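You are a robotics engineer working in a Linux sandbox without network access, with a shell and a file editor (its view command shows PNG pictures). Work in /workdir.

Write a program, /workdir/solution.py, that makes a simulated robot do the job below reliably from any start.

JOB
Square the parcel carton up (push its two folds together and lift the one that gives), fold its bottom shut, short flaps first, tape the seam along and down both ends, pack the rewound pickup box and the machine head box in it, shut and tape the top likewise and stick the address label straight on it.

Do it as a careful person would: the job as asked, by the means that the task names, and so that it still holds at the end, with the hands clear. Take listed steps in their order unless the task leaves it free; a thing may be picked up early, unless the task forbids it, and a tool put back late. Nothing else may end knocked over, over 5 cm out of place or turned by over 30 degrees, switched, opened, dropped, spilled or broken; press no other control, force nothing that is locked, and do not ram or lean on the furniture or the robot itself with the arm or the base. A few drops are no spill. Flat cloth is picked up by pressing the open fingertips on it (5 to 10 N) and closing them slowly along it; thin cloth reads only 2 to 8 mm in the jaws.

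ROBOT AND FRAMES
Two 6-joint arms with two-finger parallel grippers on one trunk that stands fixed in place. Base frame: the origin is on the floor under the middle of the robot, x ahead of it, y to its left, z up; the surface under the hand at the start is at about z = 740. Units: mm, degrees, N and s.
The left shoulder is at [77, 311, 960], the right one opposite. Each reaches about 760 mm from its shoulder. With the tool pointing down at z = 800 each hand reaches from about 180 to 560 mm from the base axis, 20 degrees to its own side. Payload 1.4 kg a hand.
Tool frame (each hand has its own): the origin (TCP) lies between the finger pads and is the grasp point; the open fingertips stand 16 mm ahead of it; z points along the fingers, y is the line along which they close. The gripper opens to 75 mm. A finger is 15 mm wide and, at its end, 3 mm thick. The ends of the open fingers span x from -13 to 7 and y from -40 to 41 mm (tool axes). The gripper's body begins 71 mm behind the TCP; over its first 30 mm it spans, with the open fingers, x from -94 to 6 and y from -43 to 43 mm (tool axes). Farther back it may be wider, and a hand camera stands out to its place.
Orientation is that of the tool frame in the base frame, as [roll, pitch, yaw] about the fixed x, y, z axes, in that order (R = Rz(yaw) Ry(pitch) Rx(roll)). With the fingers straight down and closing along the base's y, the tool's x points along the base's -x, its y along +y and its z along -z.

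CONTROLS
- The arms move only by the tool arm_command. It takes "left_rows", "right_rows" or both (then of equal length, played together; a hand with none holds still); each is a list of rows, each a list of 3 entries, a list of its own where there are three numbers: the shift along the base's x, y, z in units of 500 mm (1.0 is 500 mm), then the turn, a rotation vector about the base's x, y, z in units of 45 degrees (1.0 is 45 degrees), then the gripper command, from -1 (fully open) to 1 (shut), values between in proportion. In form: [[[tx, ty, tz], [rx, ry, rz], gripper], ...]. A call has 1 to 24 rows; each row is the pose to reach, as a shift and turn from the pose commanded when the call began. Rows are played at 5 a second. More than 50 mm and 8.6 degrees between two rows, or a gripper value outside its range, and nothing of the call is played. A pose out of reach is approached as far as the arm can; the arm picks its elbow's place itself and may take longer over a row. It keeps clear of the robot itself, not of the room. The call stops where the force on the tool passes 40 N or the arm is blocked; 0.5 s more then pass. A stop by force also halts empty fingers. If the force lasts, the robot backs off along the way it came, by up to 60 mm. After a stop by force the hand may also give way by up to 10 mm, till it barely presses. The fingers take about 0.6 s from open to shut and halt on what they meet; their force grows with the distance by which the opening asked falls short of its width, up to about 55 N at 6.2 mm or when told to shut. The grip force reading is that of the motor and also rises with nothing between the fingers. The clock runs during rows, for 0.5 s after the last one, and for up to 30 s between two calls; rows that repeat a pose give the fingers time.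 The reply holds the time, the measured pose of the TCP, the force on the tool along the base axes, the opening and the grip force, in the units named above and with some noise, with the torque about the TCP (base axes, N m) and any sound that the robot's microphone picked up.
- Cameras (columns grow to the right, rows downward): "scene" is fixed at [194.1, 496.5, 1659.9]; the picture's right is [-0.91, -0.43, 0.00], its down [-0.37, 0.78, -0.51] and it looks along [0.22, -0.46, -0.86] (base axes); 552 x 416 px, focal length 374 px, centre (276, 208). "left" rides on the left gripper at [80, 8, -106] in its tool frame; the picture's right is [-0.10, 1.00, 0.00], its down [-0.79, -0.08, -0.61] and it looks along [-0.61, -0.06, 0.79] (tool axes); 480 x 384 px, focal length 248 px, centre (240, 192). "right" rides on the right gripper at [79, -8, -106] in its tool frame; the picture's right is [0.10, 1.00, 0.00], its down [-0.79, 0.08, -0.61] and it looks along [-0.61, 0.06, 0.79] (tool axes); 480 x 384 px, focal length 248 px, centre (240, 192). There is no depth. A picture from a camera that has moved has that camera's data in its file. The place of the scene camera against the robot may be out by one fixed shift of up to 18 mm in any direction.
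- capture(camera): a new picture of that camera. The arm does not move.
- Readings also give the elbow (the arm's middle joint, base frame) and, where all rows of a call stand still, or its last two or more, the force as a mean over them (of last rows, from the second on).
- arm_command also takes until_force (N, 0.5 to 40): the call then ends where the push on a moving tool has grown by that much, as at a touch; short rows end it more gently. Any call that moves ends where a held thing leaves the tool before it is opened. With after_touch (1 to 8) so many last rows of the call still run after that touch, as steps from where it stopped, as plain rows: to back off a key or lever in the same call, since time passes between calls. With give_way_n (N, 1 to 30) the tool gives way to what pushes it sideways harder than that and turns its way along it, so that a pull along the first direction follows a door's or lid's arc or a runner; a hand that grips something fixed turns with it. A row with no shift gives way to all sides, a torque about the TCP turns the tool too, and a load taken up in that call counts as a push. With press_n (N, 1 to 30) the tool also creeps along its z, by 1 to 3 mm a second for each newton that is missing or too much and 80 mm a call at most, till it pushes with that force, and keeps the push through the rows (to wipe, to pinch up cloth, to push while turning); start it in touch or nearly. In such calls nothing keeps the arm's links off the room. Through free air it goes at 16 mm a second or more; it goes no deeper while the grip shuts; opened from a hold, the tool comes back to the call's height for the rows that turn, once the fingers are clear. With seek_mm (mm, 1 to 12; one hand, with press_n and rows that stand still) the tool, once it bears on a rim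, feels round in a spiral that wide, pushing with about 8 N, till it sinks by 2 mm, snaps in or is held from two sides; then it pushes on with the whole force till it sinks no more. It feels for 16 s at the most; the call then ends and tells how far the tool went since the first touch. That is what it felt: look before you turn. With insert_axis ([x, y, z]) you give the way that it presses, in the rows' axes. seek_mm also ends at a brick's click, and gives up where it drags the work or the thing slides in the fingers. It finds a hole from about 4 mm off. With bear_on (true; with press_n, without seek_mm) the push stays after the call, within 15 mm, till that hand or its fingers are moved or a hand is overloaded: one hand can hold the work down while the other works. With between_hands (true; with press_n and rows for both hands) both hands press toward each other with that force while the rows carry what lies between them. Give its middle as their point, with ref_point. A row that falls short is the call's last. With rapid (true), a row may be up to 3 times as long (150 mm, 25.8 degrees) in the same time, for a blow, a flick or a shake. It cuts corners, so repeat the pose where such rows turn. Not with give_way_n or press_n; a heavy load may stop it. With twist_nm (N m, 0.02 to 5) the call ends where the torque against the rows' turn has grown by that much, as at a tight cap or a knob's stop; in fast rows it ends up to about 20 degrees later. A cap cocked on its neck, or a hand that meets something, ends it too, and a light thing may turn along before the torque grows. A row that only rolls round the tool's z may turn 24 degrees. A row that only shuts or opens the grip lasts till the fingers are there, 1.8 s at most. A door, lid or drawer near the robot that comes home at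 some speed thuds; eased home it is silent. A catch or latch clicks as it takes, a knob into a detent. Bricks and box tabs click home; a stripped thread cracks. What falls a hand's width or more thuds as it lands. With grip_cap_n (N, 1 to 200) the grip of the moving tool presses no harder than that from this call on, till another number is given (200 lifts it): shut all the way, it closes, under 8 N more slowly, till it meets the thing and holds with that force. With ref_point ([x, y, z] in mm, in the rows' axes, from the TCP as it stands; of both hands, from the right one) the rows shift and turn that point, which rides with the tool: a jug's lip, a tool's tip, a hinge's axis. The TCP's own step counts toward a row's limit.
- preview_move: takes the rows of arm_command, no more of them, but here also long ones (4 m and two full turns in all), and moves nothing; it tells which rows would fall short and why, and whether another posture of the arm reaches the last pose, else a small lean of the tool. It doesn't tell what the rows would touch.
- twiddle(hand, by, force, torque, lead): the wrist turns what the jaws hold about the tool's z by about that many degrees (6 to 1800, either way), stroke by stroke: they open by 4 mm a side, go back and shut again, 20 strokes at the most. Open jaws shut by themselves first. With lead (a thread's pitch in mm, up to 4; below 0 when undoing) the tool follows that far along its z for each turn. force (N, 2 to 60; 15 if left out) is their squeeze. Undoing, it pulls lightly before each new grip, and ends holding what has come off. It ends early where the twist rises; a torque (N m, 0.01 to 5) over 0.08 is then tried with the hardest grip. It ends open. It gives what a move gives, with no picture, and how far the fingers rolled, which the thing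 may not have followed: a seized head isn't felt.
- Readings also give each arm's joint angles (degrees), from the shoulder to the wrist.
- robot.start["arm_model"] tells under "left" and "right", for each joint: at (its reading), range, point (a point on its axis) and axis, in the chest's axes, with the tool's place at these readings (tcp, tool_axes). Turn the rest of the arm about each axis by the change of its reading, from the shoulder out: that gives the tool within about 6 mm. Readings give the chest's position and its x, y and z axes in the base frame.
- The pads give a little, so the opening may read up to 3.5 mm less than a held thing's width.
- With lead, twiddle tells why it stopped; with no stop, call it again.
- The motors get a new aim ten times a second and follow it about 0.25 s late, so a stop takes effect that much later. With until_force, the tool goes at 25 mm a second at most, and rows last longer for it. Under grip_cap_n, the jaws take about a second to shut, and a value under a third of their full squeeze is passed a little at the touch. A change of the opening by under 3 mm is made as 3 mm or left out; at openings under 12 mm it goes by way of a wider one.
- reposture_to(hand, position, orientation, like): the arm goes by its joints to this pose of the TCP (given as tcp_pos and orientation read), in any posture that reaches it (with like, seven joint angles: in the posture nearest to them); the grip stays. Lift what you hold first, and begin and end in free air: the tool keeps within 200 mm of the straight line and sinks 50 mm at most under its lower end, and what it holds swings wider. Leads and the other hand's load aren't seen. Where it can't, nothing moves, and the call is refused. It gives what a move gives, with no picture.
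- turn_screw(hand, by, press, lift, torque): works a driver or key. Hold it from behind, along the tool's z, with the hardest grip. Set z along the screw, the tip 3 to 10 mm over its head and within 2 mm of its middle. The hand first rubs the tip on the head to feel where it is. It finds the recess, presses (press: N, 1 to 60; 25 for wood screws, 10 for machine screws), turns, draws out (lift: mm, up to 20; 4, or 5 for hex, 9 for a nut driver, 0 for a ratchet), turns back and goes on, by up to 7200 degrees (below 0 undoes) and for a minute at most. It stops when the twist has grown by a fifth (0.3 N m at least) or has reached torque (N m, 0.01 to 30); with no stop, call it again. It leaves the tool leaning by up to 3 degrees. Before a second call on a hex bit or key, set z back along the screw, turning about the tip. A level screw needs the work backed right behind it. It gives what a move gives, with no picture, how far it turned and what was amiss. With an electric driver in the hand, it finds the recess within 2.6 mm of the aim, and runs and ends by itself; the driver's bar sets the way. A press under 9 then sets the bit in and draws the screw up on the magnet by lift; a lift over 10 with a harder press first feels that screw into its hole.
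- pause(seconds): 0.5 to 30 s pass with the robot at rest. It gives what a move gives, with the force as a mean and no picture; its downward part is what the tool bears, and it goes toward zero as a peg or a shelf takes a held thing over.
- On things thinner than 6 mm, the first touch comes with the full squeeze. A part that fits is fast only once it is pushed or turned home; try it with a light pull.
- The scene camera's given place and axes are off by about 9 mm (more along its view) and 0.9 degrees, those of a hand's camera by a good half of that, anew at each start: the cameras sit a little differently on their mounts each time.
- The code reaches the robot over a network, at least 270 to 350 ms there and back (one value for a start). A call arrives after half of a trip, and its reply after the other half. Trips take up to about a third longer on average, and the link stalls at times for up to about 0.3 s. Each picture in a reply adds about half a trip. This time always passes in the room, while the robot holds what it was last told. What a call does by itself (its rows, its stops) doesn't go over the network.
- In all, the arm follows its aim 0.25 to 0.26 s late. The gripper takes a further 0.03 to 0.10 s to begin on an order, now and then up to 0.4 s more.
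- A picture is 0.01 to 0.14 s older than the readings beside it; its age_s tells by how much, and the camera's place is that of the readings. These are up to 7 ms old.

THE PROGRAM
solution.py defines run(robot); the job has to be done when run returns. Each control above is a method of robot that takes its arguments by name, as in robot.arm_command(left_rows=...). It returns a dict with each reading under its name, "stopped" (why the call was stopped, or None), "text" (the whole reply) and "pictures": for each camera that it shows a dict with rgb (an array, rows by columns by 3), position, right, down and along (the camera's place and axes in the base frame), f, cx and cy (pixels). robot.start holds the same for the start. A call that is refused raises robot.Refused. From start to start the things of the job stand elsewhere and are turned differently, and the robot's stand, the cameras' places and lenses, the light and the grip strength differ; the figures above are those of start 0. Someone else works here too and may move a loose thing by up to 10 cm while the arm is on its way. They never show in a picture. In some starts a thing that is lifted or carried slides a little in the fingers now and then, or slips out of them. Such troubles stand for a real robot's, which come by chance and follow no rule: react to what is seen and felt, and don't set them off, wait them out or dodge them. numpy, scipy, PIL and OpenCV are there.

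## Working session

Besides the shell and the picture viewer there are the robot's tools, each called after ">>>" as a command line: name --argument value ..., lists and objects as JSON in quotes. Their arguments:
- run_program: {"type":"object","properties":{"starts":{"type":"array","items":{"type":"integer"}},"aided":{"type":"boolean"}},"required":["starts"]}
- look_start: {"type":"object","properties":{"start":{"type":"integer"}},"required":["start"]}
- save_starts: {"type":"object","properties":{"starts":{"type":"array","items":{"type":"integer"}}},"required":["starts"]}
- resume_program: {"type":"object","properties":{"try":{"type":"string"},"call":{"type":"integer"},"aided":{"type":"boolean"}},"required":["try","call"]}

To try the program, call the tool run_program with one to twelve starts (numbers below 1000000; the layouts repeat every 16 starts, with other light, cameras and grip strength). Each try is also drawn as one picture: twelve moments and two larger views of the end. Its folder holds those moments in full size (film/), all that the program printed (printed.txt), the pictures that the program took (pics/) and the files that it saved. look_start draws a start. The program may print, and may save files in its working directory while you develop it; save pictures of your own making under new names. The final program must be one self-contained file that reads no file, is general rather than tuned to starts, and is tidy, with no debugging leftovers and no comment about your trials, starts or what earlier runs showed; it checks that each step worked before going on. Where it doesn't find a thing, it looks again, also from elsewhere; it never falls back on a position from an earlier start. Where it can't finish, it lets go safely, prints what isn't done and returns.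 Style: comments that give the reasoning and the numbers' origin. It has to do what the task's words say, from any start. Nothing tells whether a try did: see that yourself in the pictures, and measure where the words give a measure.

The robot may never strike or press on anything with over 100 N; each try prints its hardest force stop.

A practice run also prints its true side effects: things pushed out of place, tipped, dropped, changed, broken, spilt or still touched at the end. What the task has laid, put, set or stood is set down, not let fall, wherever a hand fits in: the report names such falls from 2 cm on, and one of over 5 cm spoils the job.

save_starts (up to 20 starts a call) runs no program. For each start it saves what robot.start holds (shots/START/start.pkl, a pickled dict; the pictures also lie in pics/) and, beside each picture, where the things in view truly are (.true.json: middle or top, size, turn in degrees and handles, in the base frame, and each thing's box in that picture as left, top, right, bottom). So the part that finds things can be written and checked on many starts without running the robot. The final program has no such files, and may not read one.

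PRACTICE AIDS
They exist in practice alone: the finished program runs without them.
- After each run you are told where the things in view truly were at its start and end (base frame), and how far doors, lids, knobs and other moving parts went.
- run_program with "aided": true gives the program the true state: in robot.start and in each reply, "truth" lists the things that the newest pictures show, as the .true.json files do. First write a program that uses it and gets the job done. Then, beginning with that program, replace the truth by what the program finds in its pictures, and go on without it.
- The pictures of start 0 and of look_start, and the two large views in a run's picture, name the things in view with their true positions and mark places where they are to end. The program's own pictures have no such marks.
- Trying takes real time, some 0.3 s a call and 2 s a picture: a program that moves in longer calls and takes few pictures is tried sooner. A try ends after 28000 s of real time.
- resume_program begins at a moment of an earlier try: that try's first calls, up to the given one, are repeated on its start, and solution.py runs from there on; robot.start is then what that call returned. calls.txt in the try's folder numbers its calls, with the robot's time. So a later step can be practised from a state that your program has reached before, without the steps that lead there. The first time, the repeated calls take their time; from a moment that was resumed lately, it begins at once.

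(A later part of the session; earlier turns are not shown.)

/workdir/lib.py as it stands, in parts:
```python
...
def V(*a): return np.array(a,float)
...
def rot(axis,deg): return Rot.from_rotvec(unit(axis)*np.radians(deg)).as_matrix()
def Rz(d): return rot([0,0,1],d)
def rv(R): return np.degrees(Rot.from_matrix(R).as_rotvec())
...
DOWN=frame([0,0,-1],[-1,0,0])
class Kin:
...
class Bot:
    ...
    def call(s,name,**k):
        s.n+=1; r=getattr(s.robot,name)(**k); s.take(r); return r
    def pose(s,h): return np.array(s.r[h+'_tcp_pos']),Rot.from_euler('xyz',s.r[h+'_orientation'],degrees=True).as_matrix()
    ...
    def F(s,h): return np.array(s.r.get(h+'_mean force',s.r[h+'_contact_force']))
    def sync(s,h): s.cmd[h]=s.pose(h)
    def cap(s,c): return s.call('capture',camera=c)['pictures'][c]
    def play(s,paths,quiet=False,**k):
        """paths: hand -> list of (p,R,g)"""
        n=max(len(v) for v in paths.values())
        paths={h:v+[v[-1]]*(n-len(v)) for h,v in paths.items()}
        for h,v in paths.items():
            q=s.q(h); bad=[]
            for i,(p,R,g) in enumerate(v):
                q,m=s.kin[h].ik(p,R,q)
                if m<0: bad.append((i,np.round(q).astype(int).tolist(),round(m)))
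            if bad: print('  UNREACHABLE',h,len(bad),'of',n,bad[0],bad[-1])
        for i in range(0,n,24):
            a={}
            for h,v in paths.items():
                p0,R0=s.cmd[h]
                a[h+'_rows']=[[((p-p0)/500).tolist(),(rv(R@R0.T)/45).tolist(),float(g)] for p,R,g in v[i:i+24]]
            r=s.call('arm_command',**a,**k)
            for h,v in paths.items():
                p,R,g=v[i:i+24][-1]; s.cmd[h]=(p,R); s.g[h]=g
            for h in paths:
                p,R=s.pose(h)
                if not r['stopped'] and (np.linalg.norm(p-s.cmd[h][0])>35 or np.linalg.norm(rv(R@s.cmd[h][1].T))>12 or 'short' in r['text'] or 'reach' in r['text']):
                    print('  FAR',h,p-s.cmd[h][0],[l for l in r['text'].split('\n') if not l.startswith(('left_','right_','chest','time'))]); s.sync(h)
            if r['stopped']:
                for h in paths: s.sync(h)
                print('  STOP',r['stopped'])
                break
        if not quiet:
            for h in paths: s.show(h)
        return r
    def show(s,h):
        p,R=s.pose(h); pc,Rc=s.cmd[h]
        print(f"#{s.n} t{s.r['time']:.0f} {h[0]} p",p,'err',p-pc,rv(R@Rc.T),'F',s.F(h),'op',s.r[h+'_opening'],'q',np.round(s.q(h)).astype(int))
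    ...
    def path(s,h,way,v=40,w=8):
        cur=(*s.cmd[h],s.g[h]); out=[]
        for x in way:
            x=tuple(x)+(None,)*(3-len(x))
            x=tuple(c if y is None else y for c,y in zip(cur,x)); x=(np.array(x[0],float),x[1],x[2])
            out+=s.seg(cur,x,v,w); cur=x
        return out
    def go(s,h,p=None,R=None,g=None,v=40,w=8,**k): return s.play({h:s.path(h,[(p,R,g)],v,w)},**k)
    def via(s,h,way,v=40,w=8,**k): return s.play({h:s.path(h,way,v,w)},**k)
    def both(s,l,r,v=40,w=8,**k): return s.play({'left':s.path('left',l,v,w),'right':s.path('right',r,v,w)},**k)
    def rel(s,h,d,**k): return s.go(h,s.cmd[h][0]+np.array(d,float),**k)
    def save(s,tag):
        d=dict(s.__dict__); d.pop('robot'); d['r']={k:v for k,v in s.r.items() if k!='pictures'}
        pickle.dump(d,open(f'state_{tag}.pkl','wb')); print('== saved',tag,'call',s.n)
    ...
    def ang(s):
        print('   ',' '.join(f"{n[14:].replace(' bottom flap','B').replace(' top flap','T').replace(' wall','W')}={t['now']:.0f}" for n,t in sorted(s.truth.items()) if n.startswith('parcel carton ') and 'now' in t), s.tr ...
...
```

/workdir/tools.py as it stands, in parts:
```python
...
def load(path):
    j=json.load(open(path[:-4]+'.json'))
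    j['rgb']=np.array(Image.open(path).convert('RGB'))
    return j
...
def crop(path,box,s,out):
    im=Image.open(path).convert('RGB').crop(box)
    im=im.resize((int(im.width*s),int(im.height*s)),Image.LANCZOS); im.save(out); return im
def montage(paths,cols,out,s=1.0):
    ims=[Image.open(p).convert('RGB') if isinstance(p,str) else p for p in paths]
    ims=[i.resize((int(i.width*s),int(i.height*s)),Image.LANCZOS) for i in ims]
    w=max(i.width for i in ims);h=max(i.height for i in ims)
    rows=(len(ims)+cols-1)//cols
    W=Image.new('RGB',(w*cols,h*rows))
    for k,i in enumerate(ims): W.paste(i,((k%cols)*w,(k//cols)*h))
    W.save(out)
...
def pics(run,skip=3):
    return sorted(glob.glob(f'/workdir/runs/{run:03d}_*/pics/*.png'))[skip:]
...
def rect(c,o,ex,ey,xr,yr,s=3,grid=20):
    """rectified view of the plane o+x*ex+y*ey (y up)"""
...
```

View /workdir/v/a.png

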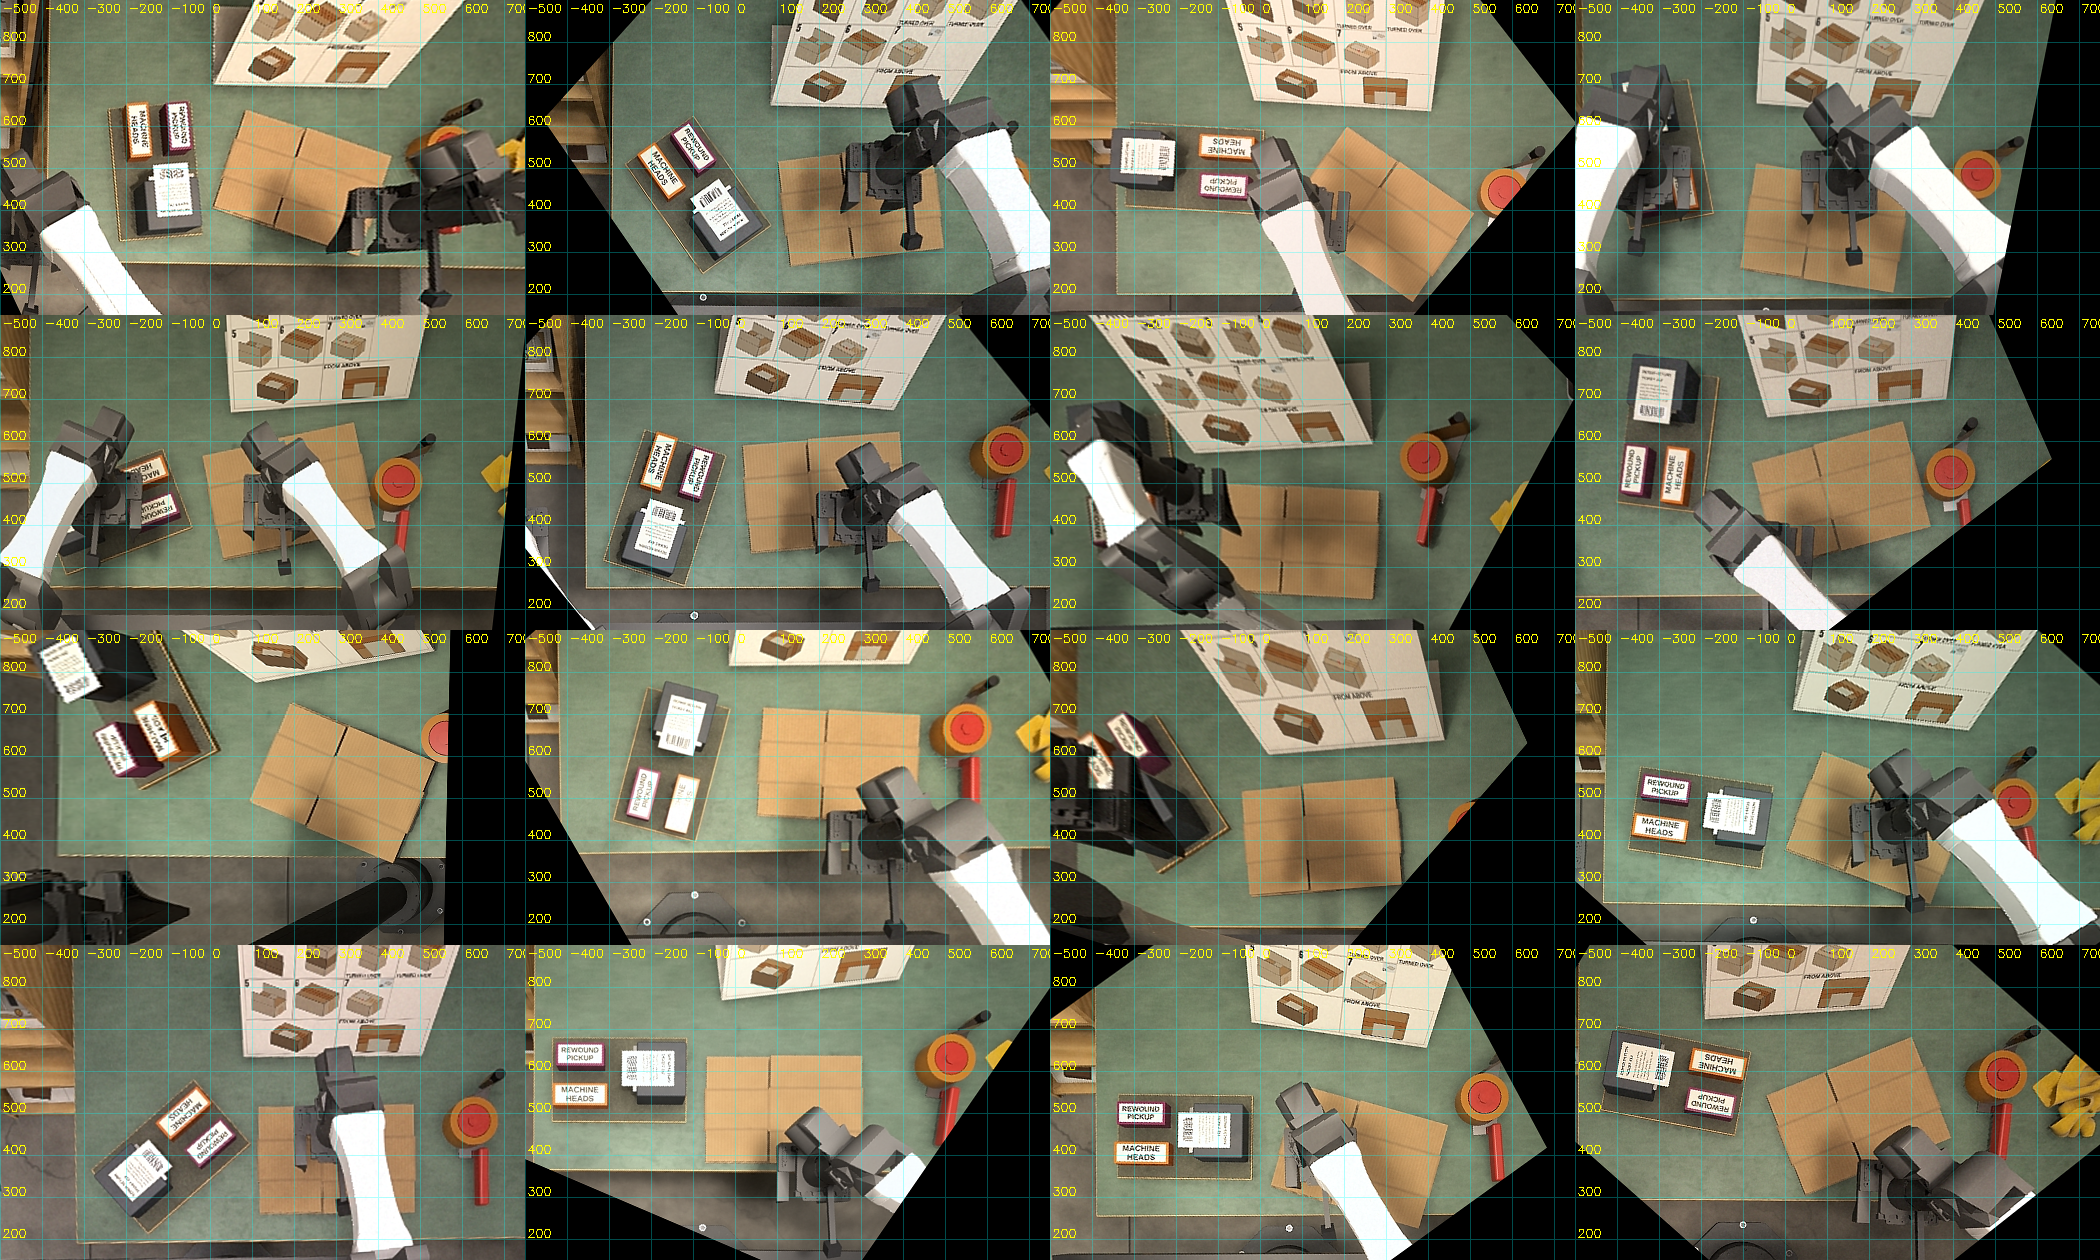

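```bash
cd /workdir; python3 -c "
from tools import *
from lib import *
a=rect(load('runs/004_start3/pics/004_left.png'),[398.8,-119.5+38,978.7],[-1,0,0],[0,0,-1],(-170,110),(-220,40),3.2)
b=rect(load('runs/004_start3/pics/012_left.png'),[412.3,-79.1,975.6],[1,0,0],[0,0,-1],(-110,110),(-220,40),3.2)
a=Image.fromarray((255*(np.array(a)/255)**.6).astype(np.uint8));b=Image.fromarray((255*(np.array(b)/255)**.6).astype(np.uint8))
montage([a,b],2,'v/a.png')
"
```

```text
(no output)
```

View /workdir/v/a.png

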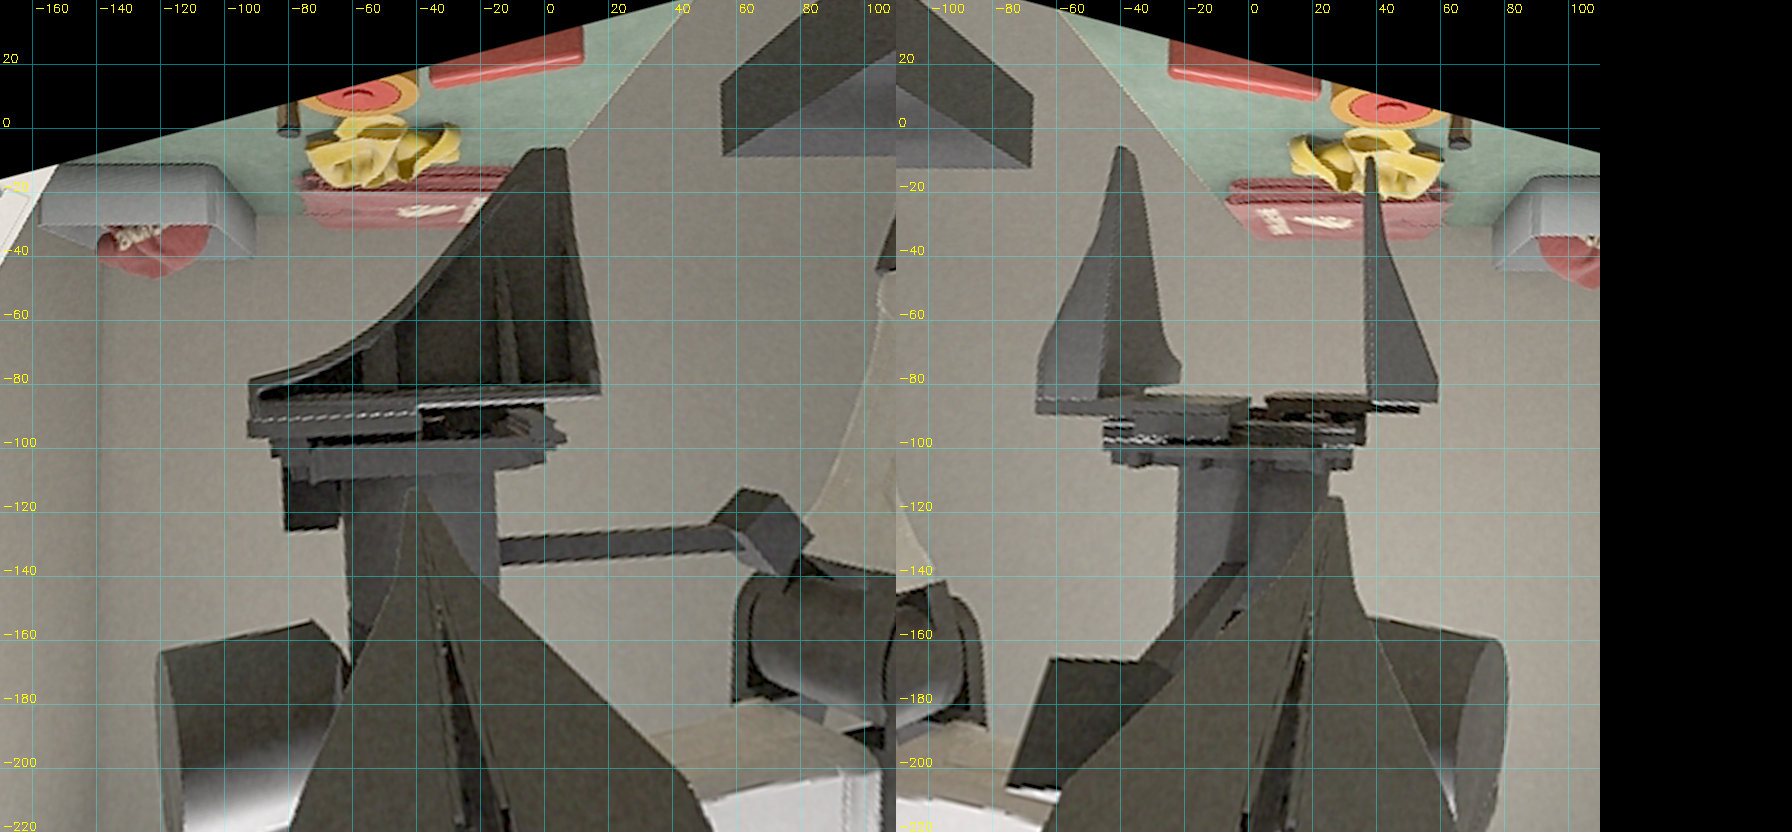

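```bash
cd /workdir; cat > kin.py <<'E'
import numpy as np
from scipy.spatial.transform import Rotation as Rot
from lib import V,unit,rot,Rz,rv,frame,DOWN
BASE={'left':V(60,300,960),'right':V(60,-300,960)}
LO=V(-140,-88,2,-88,-88,-118); HI=V(140,118,175,88,88,118)
def ik(h,p,R):
    p=np.asarray(p,float); R=np.asarray(R,float)
    W=p+R@V(-44,0,-166.3)-BASE[h]
    a=np.arctan2(W[...,1],W[...,0]); ca,sa=np.cos(a),np.sin(a)
    def loc(v): return ca*v[...,0]+sa*v[...,1],-sa*v[...,0]+ca*v[...,1],v[...,2]
    zx,zy,zz=loc(R[...,2]); xx,xy,xz=loc(R[...,0])
    b=np.arcsin(np.clip(zy,-1,1)); P=np.arctan2(-zz,zx); cP,sP=np.cos(P),np.sin(P)
    c=np.arctan2(-np.sin(b)*(xx*cP-xz*sP)+np.cos(b)*xy,-xx*sP-xz*cP)
    r=np.hypot(W[...,0],W[...,1])-20-74*cP; z=W[...,2]+74*sP
    d=np.hypot(r,z); L1,L2=264,252.2
    ce=(d*d-L1*L1-L2*L2)/(2*L1*L2); e=np.arccos(np.clip(ce,-1,1))
    j2=np.arctan2(r,z)-np.arctan2(L2*np.sin(e),L1+L2*np.cos(e)); j3=e+np.radians(13.76)
    q=np.degrees(np.stack([a,j2,j3,P+np.pi/2-j2-j3,b,c],-1))
    m=np.minimum(np.minimum(q-LO,HI-q).min(-1),(L1+L2-d)*.5)
    def pt(r,z): return BASE[h]+np.stack([r*ca,r*sa,z],-1)
    el=pt(20+L1*np.sin(j2),L1*np.cos(j2)); wr=pt(20+r,z); Wp=W+BASE[h]
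    up=np.stack([sP*ca,sP*sa,cP],-1)
    links=np.stack([el,.67*el+.33*wr,.33*el+.67*wr,wr,Wp,Wp+55*up],-2)
    return q,m,links
LINK_R=V(45,38,38,42,35,36)
def hand_pts(opening,h='right'):
    P=[]
    for s in(-1,1):
        for z,x0,x1,t in[(15,-7,6,3),(0,-17,7,4),(-18,-32,8,7),(-38,-50,10,14),(-50,-68,11,18),(-60,-92,12,21),(-70,-92,12,21)]:
            for x in np.linspace(x0,x1,2+int((x1-x0)/30)):
                P+=[(x,s*opening/2,z,0),(x,s*(opening/2+t),z,0)]
    P+=[(x,y,z,0) for x in(-90,-44,6) for y in(-43,0,43) for z in(-71,-85)]
    P+=[(-44,0,-105,30),(-44,0,-135,30),(-72,0,-95,18),(10,0,-110,8),(45,0,-110,8),(82,8 if h=='left' else -8,-108,18)]
    P=np.array(P,float); return P[:,:3],P[:,3]
def spheres(h,p,R,opening):
    q,m,L=ik(h,p,R); P,r=hand_pts(opening,h)
    X=np.asarray(p)[...,None,:]+P@np.swapaxes(R,-1,-2)
    return np.concatenate([X,L],-2),np.r_[r,LINK_R],q,m,np.r_[P[:,2],np.full(6,-200)]
def box_dist(X,box):
    c,R,size=box; d=np.abs((X-c)@R)-np.asarray(size)/2
    return np.linalg.norm(np.maximum(d,0),axis=-1)+np.minimum(d.max(-1),0)
def tool(az,tilt,roll):
    """fingers lean by tilt from straight down toward azimuth az; roll 0 has the camera behind/below"""
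    return Rz(az)@rot([0,1,0],-tilt)@DOWN@Rz(roll)
if __name__=='__main__':
    for h,p,R in[('right',V(421,-440.8,965.8),DOWN),('left',V(392.7,-1.9,976.6),tool(-50,40,20))]:
        print(ik(h,p,R)[:2])
    import pickle; from lib import Kin
    d=pickle.load(open('shots/3/start.pkl','rb')); print(Kin(d['arm_model']['left']).ik(p,R))
E
python3 kin.py
cat > solution.py <<'E'
import sys; sys.path.insert(0,'/workdir')
from lib import *
from kin import *
def run(robot):
    b=Bot(robot)
    c=V(375,-42,740); yaw=-99; C=Rz(yaw); u=C[:,0]; w=C[:,1]; Z=V(0,0,1)
    RL=tool(yaw+15,35,-60); RR=tool(yaw+180,25,180-15)
    for roll in range(-180,180,30):
        print(roll,ik('left',c-120*u+20*Z,tool(yaw+15,35,roll))[1].round(),ik('right',c+270*u+20*Z,tool(yaw+180,25,roll))[1].round(),end=' | ')
    RL=tool(yaw+9,35,90); RR=tool(yaw+180,25,-90)
    RL=max([tool(yaw+9,35,r) for r in(-90,90)],key=lambda R:ik('left',c-120*u+20*Z,R)[1])
    RR=max([tool(yaw+180,35,r) for r in(-90,90)],key=lambda R:ik('right',c+270*u+20*Z,R)[1])
    def tip(P,R): return P-R@V(0,0,16)
    b.both([(tip(c-135*u+120*Z,RL),RL,1),(tip(c-135*u+25*Z,RL),)],[(tip(c+285*u+120*Z,RR),RR,1),(tip(c+285*u+25*Z,RR),)])
    for h in('left','right'):
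        r=b.rel(h,[0,0,-45],v=5,until_force=5); print([l for l in r['text'].split('\n') if not l.startswith(('left_','right_','chest','time'))])
        print('tip',b.pose(h)[0]+b.pose(h)[1]@V(0,0,16))
        b.rel(h,[0,0,2])
    b.cap('scene'); b.save('down')
    b.rel('left',u*25,v=5); b.cap('left'); b.ang()
    b.rel('right',-u*25,v=5); b.cap('right'); b.ang()
    for k in range(3):
        b.rel('right',-u*6,v=5); b.cap('scene'); b.ang(); b.show('left')
E
```

```text
(array([-19.2,  37.1,  58.6,  84.3,   0. , -19.2]), np.float64(3.6892510432761014))
(array([-42.9,  12. ,  98.7,  29.4,  -4.5,  25.4]), np.float64(58.5519607601551))
(array([ 42.8,  11.6,  99.6,  28.4,  85.1, -25.5]), np.float64(59.570101088520886))
```

>>> run_program --starts '[3]' --aided true

```text
start 3: the program ran to its end; ended at 20 s after 16 calls; force stops 0; side effects: parcel is still touched; parcel left is still touched; parcel right is still touched; picture: runs/006_start3/film.png
truly, at the start (base frame, mm): parcel carton middle [375.0, -42.0, 742.0], turned -99.0 degrees; rewound pickup box middle [441.0, 300.0, 772.0], turned 10.0 degrees; parcel carton inside top [331.0, -35.0, 818.0], turned -99.0 degrees; machine head box middle [458.0, 211.0, 769.0], turned 10.0 degrees; address label middle [602.0, 283.0, 827.0], turned -80.0 degrees; parcel carton front bottom flap middle [288.0, -28.0, 742.0], turned to 0.0 degrees (shut 90.0, open 0.0); parcel carton left bottom flap middle [297.0, 6.0, 748.0], turned to 0.0 degrees (shut 90.0, open 0.0); parcel carton left wall middle [381.0, -7.0, 748.0], turned to 2.0 degrees (shut 90.0, open 0.0); parcel carton back bottom flap middle [264.0, -176.0, 751.0], turned to 0.0 degrees (shut 90.0, open 0.0); parcel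 carton back wall middle [352.0, -190.0, 751.0], turned to 178.0 degrees (shut 90.0, open 0.0); parcel carton front top flap middle [463.0, -56.0, 742.0], turned to 0.0 degrees (shut 90.0, open 0.0); parcel carton left top flap middle [465.0, -20.0, 748.0], turned to 0.0 degrees (shut 90.0, open 0.0); parcel carton back top flap middle [439.0, -204.0, 751.0], turned to 0.0 degrees (shut 90.0, open 0.0); olive work board middle [536.0, 271.0, 746.0], turned -80.0 degrees; label feeder middle [628.0, 288.0, 789.0], turned -80.0 degrees; red tape gun middle [434.0, -450.0, 769.0], turned -22.0 degrees
truly, at the end (base frame, mm): parcel carton middle [376.0, -38.0, 742.0], turned -99.0 degrees; rewound pickup box middle [441.0, 300.0, 772.0], turned 10.0 degrees; parcel carton inside top [332.0, -31.0, 818.0], turned -99.0 degrees; machine head box middle [458.0, 211.0, 769.0], turned 10.0 degrees; address label middle [602.0, 283.0, 827.0], turned -80.0 degrees; parcel carton right wall middle [348.0, -221.0, 744.0], turned to 2.0 degrees (shut 90.0, open 0.0); parcel carton left wall middle [382.0, -3.0, 748.0], turned to 2.0 degrees (shut 90.0, open 0.0); parcel carton right bottom flap middle [264.0, -208.0, 744.0], turned to -0.0 degrees (shut 90.0, open 0.0); parcel carton back wall middle [353.0, -186.0, 751.0], turned to 178.0 degrees (shut 90.0, open 0.0); parcel carton left bottom flap middle [298.0, 10.0, 748.0], turned to 0.0 degrees (shut 90.0, open 0.0); parcel carton left top flap middle [465.0, -16.0, 748.0], turned to 0.0 degrees (shut 90.0, open 0.0); parcel carton back bottom flap middle [265.0, -172.0, 751.0], turned to 0.0 degrees (shut 90.0, open 0.0); parcel carton back top flap middle [441.0, -200.0, 751.0], turned to 0.0 degrees (shut 90.0, open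 0.0); parcel carton front bottom flap middle [288.0, -24.0, 742.0], turned to 0.0 degrees (shut 90.0, open 0.0); parcel carton front top flap middle [464.0, -51.0, 742.0], turned to 0.0 degrees (shut 90.0, open 0.0); red tape gun middle [434.0, -450.0, 769.0], turned -22.0 degrees
truly, parts that move: parcel carton front bottom flap turns from 90 (shut) to 0 (open) degrees: 0 at the start, 0 to 0 on the way, 0 at the end; parcel carton left bottom flap turns from 90 (shut) to 0 (open) degrees: 0 at the start, 0 to 0 on the way, 0 at the end; parcel carton left wall turns from 90 (shut) to 0 (open) degrees: 2 at the start, 2 to 2 on the way, 2 at the end; parcel carton back bottom flap turns from 90 (shut) to 0 (open) degrees: 0 at the start, 0 to 0 on the way, 0 at the end; parcel carton back wall turns from 90 (shut) to 0 (open) degrees: 178 at the start, 178 to 178 on the way, 178 at the end; parcel carton front top flap turns from 90 (shut) to 0 (open) degrees: 0 at the start, 0 to 0 on the way, 0 at the end; parcel carton left top flap turns from 90 (shut) to 0 (open) degrees: 0 at the start, 0 to 0 on the way, 0 at the end; parcel carton back top flap turns from 90 (shut) to 0 (open) degrees: 0 at the start, 0 to 0 on the way, 0 at the end
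ch as was asked; the commanded pose now lies on the row's line, as far along as the tool got"]
tip [397.2  91.8 746.5]
#3 t6 l p [396.4 101.  760.2] err [-0.7  0.  -1.4] [0.1 0.4 0. ] F [-0.6 -0.1  0.2] op 0.0 q [ 15  44 105  20  57  19]
  STOP stopped in row 8 (right hand): the force on the tool changed by as much as was asked; the commanded pose now lies on the row's line, as far along as the tool got
#4 t8 r p [ 327.3 -333.4  755. ] err [0. 0. 0.] [0. 0. 0.] F [0.6 0.6 0.7] op 0.0 q [-24  39 117  34  56 -18]
["right joints allow a turn about the tool's z of: [140.0, -100.0]", "stopped in row 8 (right hand): the force on the tool changed by as much as was asked; the commanded pose now lies on the row's line, as far along as the tool got"]
tip [ 328.7 -324.3  741.9]
#5 t9 r p [ 327.3 -333.5  755.1] err [ 0.  -0.1 -1.9] [0. 0. 0.] F [ 0.7  0.8 -1.4] op 0.0 q [-25  39 117  34  56 -18]
== saved down call 6
#7 t12 l p [392.3  76.1 762.4] err [-0.9 -0.2  0.8] [-0.3  0.6 -0.1] F [-0.6  0.4 -0.2] op 0.0 q [ 19  44 105  18  57  23]
    backB=0 backT=0 backW=178 frontB=0 frontT=0 leftB=0 leftT=0 leftW=2 [375.0, -42.0, 742.0] -99.0 0
#9 t14 r p [ 329.7 -310.2  754. ] err [-1.5 -1.5 -3. ] [-0.1  0.2  0.1] F [ 0.9 -1.5 -0.5] op 0.0 q [-20  38 120  30  56 -14]
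    backB=0 backT=0 backW=178 frontB=0 frontT=0 leftB=0 leftT=0 leftW=2 rightB=-0 rightW=2 [375.0, -42.0, 742.0] -99.0 0
#11 t16 r p [ 330.8 -303.8  754.2] err [-1.3 -1.  -2.8] [-0.2  0.2  0.1] F [ 0.6 -1.5 -1.7] op 0.0 q [-19  38 120  29  56 -12]
    backB=0 backT=0 backW=178 frontB=0 frontT=0 leftB=0 leftT=0 leftW=2 rightB=-0 rightW=2 [375.0, -42.0, 742.0] -99.0 0
#12 t16 l p [392.3  76.1 762.3] err [-0.9 -0.2  0.7] [-0.3  0.6 -0.1] F [0.3 0.7 0.5] op 0.0 q [ 19  44 105  18  57  23]
#13 t18 r p [ 332.8 -300.1  754.3] err [-0.3 -3.2 -2.7] [-0.5 -0.2  0. ] F [ 1.6 -2.6 -1.3] op 0.0 q [-18  37 121  28  56 -11]
    backB=0 backT=0 backW=178 frontB=0 frontT=0 leftB=0 leftT=0 leftW=2 rightB=-0 rightW=2 [376.0, -38.0, 742.0] -99.0 0
#14 t18 l p [392.5  76.5 761.9] err [-0.7  0.2  0.3] [-0.1  0.5 -0.1] F [-0.9  0.8  0.8] op 0.0 q [ 19  44 105  18  57  23]
#15 t20 r p [ 333.7 -299.8  753.8] err [-0.3 -8.9 -3.2] [-1.2 -0.  -0.3] F [-0.3 -5.   1.6] op 0.0 q [-18  37 121  28  56 -10]
    backB=0 backT=0 backW=178 frontB=0 frontT=0 leftB=0 leftT=0 leftW=2 rightB=-0 rightW=2 [376.0, -38.0, 742.0] -99.0 0
#16 t20 l p [392.6  76.6 761.9] err [-0.6  0.3  0.3] [-0.1  0.5 -0.1] F [0.  0.9 0.7] op 0.0 q [ 19  44 105  18  57  23]
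```

```bash
cd /workdir; sed -i "s/print('  STOP',r\['stopped'\])/print('  STOP',r['stopped'][:75])/" lib.py; cat > solution.py <<'E'
import sys; sys.path.insert(0,'/workdir')
from lib import *
from kin import *
def run(robot):
    b=Bot.load(robot,'/workdir/runs/006_start3/state_down.pkl'); b.n=16
    b.rel.__func__
    c=V(376,-38,740); yaw=-99; C=Rz(yaw); u=C[:,0]; w=C[:,1]; Z=V(0,0,1)
    b.cmd['left']=(b.cmd['left'][0]+25*u,b.cmd['left'][1]); b.cmd['right']=(b.cmd['right'][0]-43*u,b.cmd['right'][1])
    p0,RR=b.cmd['right']
    def arc(t):
        t=np.radians(t); return p0+u*(150*np.cos(t)-150-3)+Z*(150*np.sin(t)*0.87)
    def goto(a,z):
        b.via('right',[(arc(t),) for t in np.linspace(a,z,2+int(abs(z-a)/4))[1:]],v=15); b.cap('scene'); b.ang()
    goto(0,10); goto(10,30); goto(30,60); goto(60,85); b.save('sq')
    p=b.cmd['right'][0]
    b.rel('right',u*40,v=8); b.cap('scene'); b.ang()
    b.go('right',p,v=10); goto(85,105)
    p=b.cmd['right'][0]
    b.rel('right',u*80,v=8); b.cap('scene'); b.ang()
    b.go('right',p,v=10); goto(105,125)
    b.rel('right',u*110+Z*10,v=8); b.cap('scene'); b.ang()
    b.call('pause',seconds=10); b.cap('scene'); b.ang()
E
```

```text
(no output)
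```

>>> resume_program --try "006_start3" --call 16 --aided true

```text
start 3: the program ran to its end; ended at 64 s after 22 calls; force stops 0; side effects: parcel is still touched; picture: runs/007_start3/film.png
truly, at the start (base frame, mm): parcel carton middle [375.0, -42.0, 742.0], turned -99.0 degrees; rewound pickup box middle [441.0, 300.0, 772.0], turned 10.0 degrees; parcel carton inside top [331.0, -35.0, 818.0], turned -99.0 degrees; machine head box middle [458.0, 211.0, 769.0], turned 10.0 degrees; address label middle [602.0, 283.0, 827.0], turned -80.0 degrees; parcel carton front bottom flap middle [288.0, -28.0, 742.0], turned to 0.0 degrees (shut 90.0, open 0.0); parcel carton left bottom flap middle [297.0, 6.0, 748.0], turned to 0.0 degrees (shut 90.0, open 0.0); parcel carton left wall middle [381.0, -7.0, 748.0], turned to 2.0 degrees (shut 90.0, open 0.0); parcel carton back bottom flap middle [264.0, -176.0, 751.0], turned to 0.0 degrees (shut 90.0, open 0.0); parcel carton back wall middle [352.0, -190.0, 751.0], turned to 178.0 degrees (shut 90.0, open 0.0); parcel carton front top flap middle [463.0, -56.0, 742.0], turned to 0.0 degrees (shut 90.0, open 0.0); parcel carton left top flap middle [465.0, -20.0, 748.0], turned to 0.0 degrees (shut 90.0, open 0.0); parcel carton back top flap middle [439.0, -204.0, 751.0], turned to 0.0 degrees (shut 90.0, open 0.0); olive work board middle [536.0, 271.0, 746.0], turned -80.0 degrees; label feeder middle [628.0, 288.0, 789.0], turned -80.0 degrees; red tape gun middle [434.0, -450.0, 769.0], turned -22.0 degrees
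truly, at the end (base frame, mm): parcel carton middle [377.0, 1.0, 742.0], turned -103.0 degrees; rewound pickup box middle [441.0, 300.0, 772.0], turned 10.0 degrees; parcel carton inside top [334.0, 11.0, 818.0], turned -103.0 degrees; machine head box middle [458.0, 211.0, 769.0], turned 10.0 degrees; address label middle [602.0, 283.0, 827.0], turned -80.0 degrees; parcel carton left wall middle [385.0, 35.0, 748.0], turned to 2.0 degrees (shut 90.0, open 0.0); parcel carton left bottom flap middle [302.0, 54.0, 748.0], turned to 0.1 degrees (shut 90.0, open 0.0); parcel carton left top flap middle [468.0, 16.0, 748.0], turned to 0.1 degrees (shut 90.0, open 0.0); parcel carton back wall middle [343.0, -145.0, 751.0], turned to 178.0 degrees (shut 90.0, open 0.0); parcel carton back top flap middle [430.0, -165.0, 751.0], turned to 0.3 degrees (shut 90.0, open 0.0); parcel carton front bottom flap middle [290.0, 21.0, 742.0], turned to 0.0 degrees (shut 90.0, open 0.0); parcel carton front top flap middle [464.0, -19.0, 742.0], turned to 0.0 degrees (shut 90.0, open 0.0); parcel carton back bottom flap middle [257.0, -125.0, 751.0], turned to 0.3 degrees (shut 90.0, open 0.0); olive work board middle [536.0, 271.0, 746.0], turned -80.0 degrees; label feeder middle [628.0, 288.0, 789.0], turned -80.0 degrees; red tape gun middle [434.0, -450.0, 769.0], turned -22.0 degrees
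truly, parts that move: parcel carton front bottom flap turns from 90 (shut) to 0 (open) degrees: 0 at the start, -0.1 to 0 on the way, 0 at the end; parcel carton left bottom flap turns from 90 (shut) to 0 (open) degrees: 0 at the start, 0 to 0.1 on the way, 0.1 at the end; parcel carton left wall turns from 90 (shut) to 0 (open) degrees: 2 at the start, 2 to 2 on the way, 2 at the end; parcel carton back bottom flap turns from 90 (shut) to 0 (open) degrees: 0 at the start, 0 to 0.3 on the way, 0.3 at the end; parcel carton back wall turns from 90 (shut) to 0 (open) degrees: 178 at the start, 178 to 178 on the way, 178 at the end; parcel carton front top flap turns from 90 (shut) to 0 (open) degrees: 0 at the start, 0 to 0 on the way, 0 at the end; parcel carton left top flap turns from 90 (shut) to 0 (open) degrees: 0 at the start, 0 to 0.1 on the way, 0.1 at the end; parcel carton back top flap turns from 90 (shut) to 0 (open) degrees: 0 at the start, 0 to 0.3 on the way, 0.3 at the end
  0.2] F [-1.  -4.2 -1. ] op 0.0 q [-17  33 122  29  58  -9]
    backB=0 backT=0 backW=178 frontB=0 frontT=0 leftB=0 leftT=0 leftW=2 [378.0, -36.0, 746.0] -98.0 2
#19 t24 r p [ 344.1 -291.2  810. ] err [  6.5 -23.1 -12.2] [-5.4 -1.8  0.1] F [ 0.8 -8.7  0.5] op 0.0 q [-14  25 120  35  60  -6]
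    backB=0 backT=0 backW=178 frontB=0 frontT=0 leftB=0 leftT=0 leftW=2 [380.0, -33.0, 758.0] -97.0 9
  FAR right [ 10.3 -58.6 -17.2] ["right joints allow a turn about the tool's z of: [110.0, -130.0]"]
#21 t27 r p [ 356.5 -272.5  852.8] err [0. 0. 0.] [0. 0. 0.] F [ -2.2 -16.1   2.3] op 0.0 q [ -7  16 118  39  69   3]
    backB=0 backT=0 backW=178 frontB=0 frontT=0 leftB=0 leftT=0 leftW=2 [385.0, -23.0, 771.0] -96.0 15
  STOP stopped in row 11 (right hand): the arm was blocked (hand on something outs
#23 t31 r p [ 325.1 -251.7  866.6] err [0. 0. 0.] [0. 0. 0.] F [2.8 1.  0.2] op 0.0 q [  9  11 118  47  93  18]
    backB=0 backT=0 backW=178 frontB=-0 frontT=0 leftB=0 leftT=0 leftW=2 [377.0, 2.0, 742.0] -103.0 0
== saved sq call 24
#25 t33 r p [ 330.9 -275.   865.7] err [12.1 16.2 -0.9] [ 5.4 -2.1 -2.1] F [2.6 1.  0.7] op 0.0 q [  2  10 120  44  88  13]
    backB=0 backT=0 backW=178 frontB=-0 frontT=0 leftB=0 leftT=0 leftW=2 [377.0, 2.0, 742.0] -103.0 0
#27 t35 r p [ 335.2 -235.   868.5] err [10.1 16.7  1.9] [ 6.  -2.6 -1.9] F [-1.4 -0.3  0.2] op 0.0 q [  9  10 119  44  88  20]
#28 t39 r p [374.6 -86.4 883.5] err [10.6 15.1  0.4] [ 6.1 -2.5 -1.9] F [-2.6 -1.7 -0.8] op 0.0 q [30 27 92 54 90 41]
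    backB=0 backT=0 backW=178 frontB=-0 frontT=0 leftB=0 leftT=0 leftW=2 [377.0, 2.0, 742.0] -103.0 0
#30 t42 r p [ 361.7 -165.1  882.7] err [10.2 15.4 -0.4] [ 5.3 -2.2 -2.1] F [ 5.   1.5 -0.1] op 0.0 q [ 20  18 105  50  90  31]
    backB=0 backT=0 backW=178 frontB=-0 frontT=0 leftB=0 leftT=0 leftW=2 [377.0, 2.0, 742.0] -103.0 0
#32 t46 r p [374.9 -86.  883.9] err [10.9 15.5  0.8] [ 6.1 -2.6 -1.9] F [-2.8 -3.  -0.8] op 0.0 q [30 27 92 54 90 41]
#33 t48 r p [381.7 -41.2 866.2] err [10.3 13.6  2.3] [ 5.9 -2.2 -1.9] F [-5.5 -2.7 -0.4] op 0.0 q [35 35 84 54 91 46]
    backB=0 backT=0 backW=178 frontB=-0 frontT=0 leftB=0 leftT=0 leftW=2 [377.0, 1.0, 742.0] -103.0 0
#35 t52 r p [ 364.7 -148.1  873.1] err [10.5 15.4 -0.8] [ 5.3 -2.2 -2.2] F [1.8 0.3 0.2] op 0.0 q [ 22  21 104  49  90  34]
    backB=0 backT=0 backW=178 frontB=0 frontT=0 leftB=0 leftT=0 leftW=2 [377.0, 1.0, 742.0] -103.0 0
    backB=0 backT=0 backW=178 frontB=0 frontT=0 leftB=0 leftT=0 leftW=2 [377.0, 1.0, 742.0] -103.0 0
```

```bash
cd /workdir; python3 -c "
from tools import *
f=pics(6); print([x[-14:] for x in f])
g=pics(7,0)
a=crop(f[1],(100,60,380,300),3,'v/c.png'); b=crop(f[2],(100,60,380,300),3,'v/c.png')
c=crop('runs/003_start3/pics/005_right.png',(80,0,320,80),3.5,'v/c.png'); d=crop(g[3],(200,120,480,340),3,'v/c.png')
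montage([a,b,c,d],2,'v/a.png')
"
```

```text
['/007_scene.png', 's/009_left.png', '/011_right.png', '/014_scene.png', '/016_scene.png', '/018_scene.png']
```

View /workdir/v/a.png

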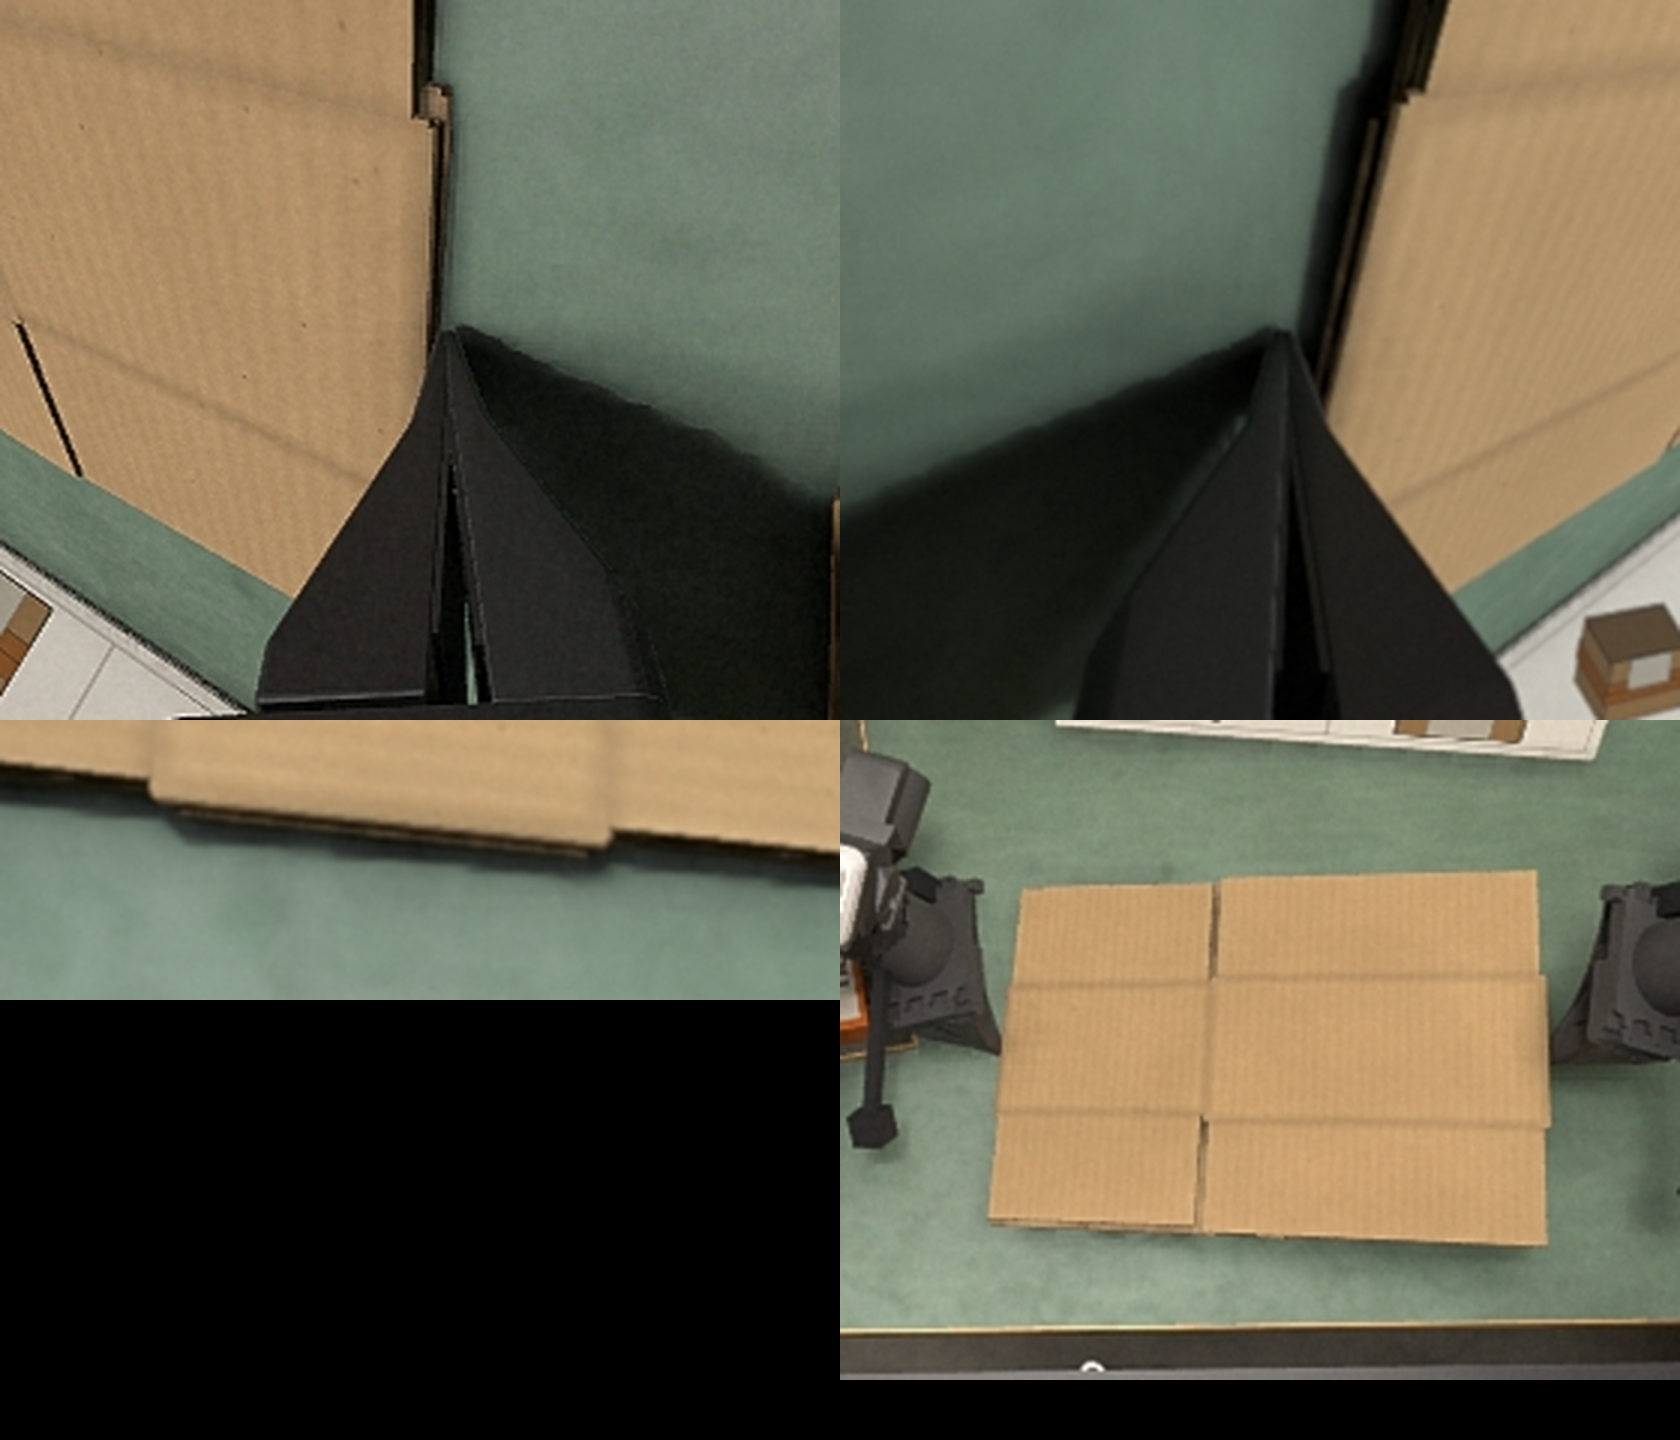

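```bash
cd /workdir; cat >> lib.py <<'E'
def exp(r): return Rot.from_rotvec(np.radians(r)).as_matrix()
def tipof(P): return P[0]+P[1]@V(0,0,16)
def tip(P,R): return np.array(P,float)-R@V(0,0,16)
def carton(b):
    """pose of the front wall from truth"""
    t=b.truth['parcel carton inside']; C=Rz(t['yaw']); c=np.array(t['top'])+C[:,1]*44.5; c[2]=740
    return c,t['yaw'],C
E
cat > solution.py <<'E'
import sys; sys.path.insert(0,'/workdir')
from lib import *
from kin import *
def run(robot):
    b=Bot(robot); Z=V(0,0,1)
    for (tl,rl),(tr,rr) in [((25,20),(35,90)),((25,20),(15,90))]:
        c,yaw,C=carton(b); u=C[:,0]
        RL=tool(yaw+9,tl,rl); RR=tool(yaw+180,tr,rr)
        b.both([(tip(c-130*u+120*Z,RL),RL,1),(tip(c-130*u+20*Z,RL),)],[(tip(c+280*u+120*Z,RR),RR,1),(tip(c+280*u+15*Z,RR),)],quiet=True)
        for h in('left','right'):
            r=b.rel(h,[0,0,-40],v=5,until_force=4,quiet=True); b.rel(h,[0,0,1],quiet=True)
        want={'left':[b.pose('left')[0]+u*18,RL],'right':[b.pose('right')[0]-u*18,RR]}
        b.both([(b.cmd['left'][0]+u*20,)],[(b.cmd['right'][0]-u*20,)],v=5); b.cap('scene')
        lift=0
        for k in range(7):
            way={}
            for h,s in(('left',1),('right',-1)):
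                p,R=b.pose(h); pc,Rc=b.cmd[h]
                up=(want[h][0][2]+(k*2 if h=='right' else -1)-p[2])*.7
                way[h]=b.path(h,[(pc+s*u*8+Z*up,exp(.7*rv(want[h][1]@R.T))@Rc)],v=4)
            keep={h:way[h][-1][:2] for h in way}
            r=b.play(way,quiet=True)
            if not r['stopped']: b.cmd.update(keep)
            print(k,b.F('left'),b.F('right'),tipof(b.pose('left')),tipof(b.pose('right')),b.truth['parcel carton left wall']['now'],b.truth['parcel carton back wall']['centre'])
            if r['stopped'] or b.truth['parcel carton left wall']['now']>8: break
        b.cap('left'); b.cap('right'); b.cap('scene'); b.show('left'); b.show('right')
        if b.truth['parcel carton left wall']['now']>8: b.save('open'); break
        b.both([(want['left'][0]-u*30+Z*5,RL),(want['left'][0]-u*30+Z*100,RL)],[(want['right'][0]+u*30+Z*5,RR),(want['right'][0]+u*30+Z*100,RR)],v=15); b.sync('left'); b.sync('right')
E
sed -i "s/np.linalg.norm(p-s.cmd\[h\]\[0\])>35 or np.linalg.norm(rv(R@s.cmd\[h\]\[1\].T))>12 or //" lib.py
```

```text
(no output)
```

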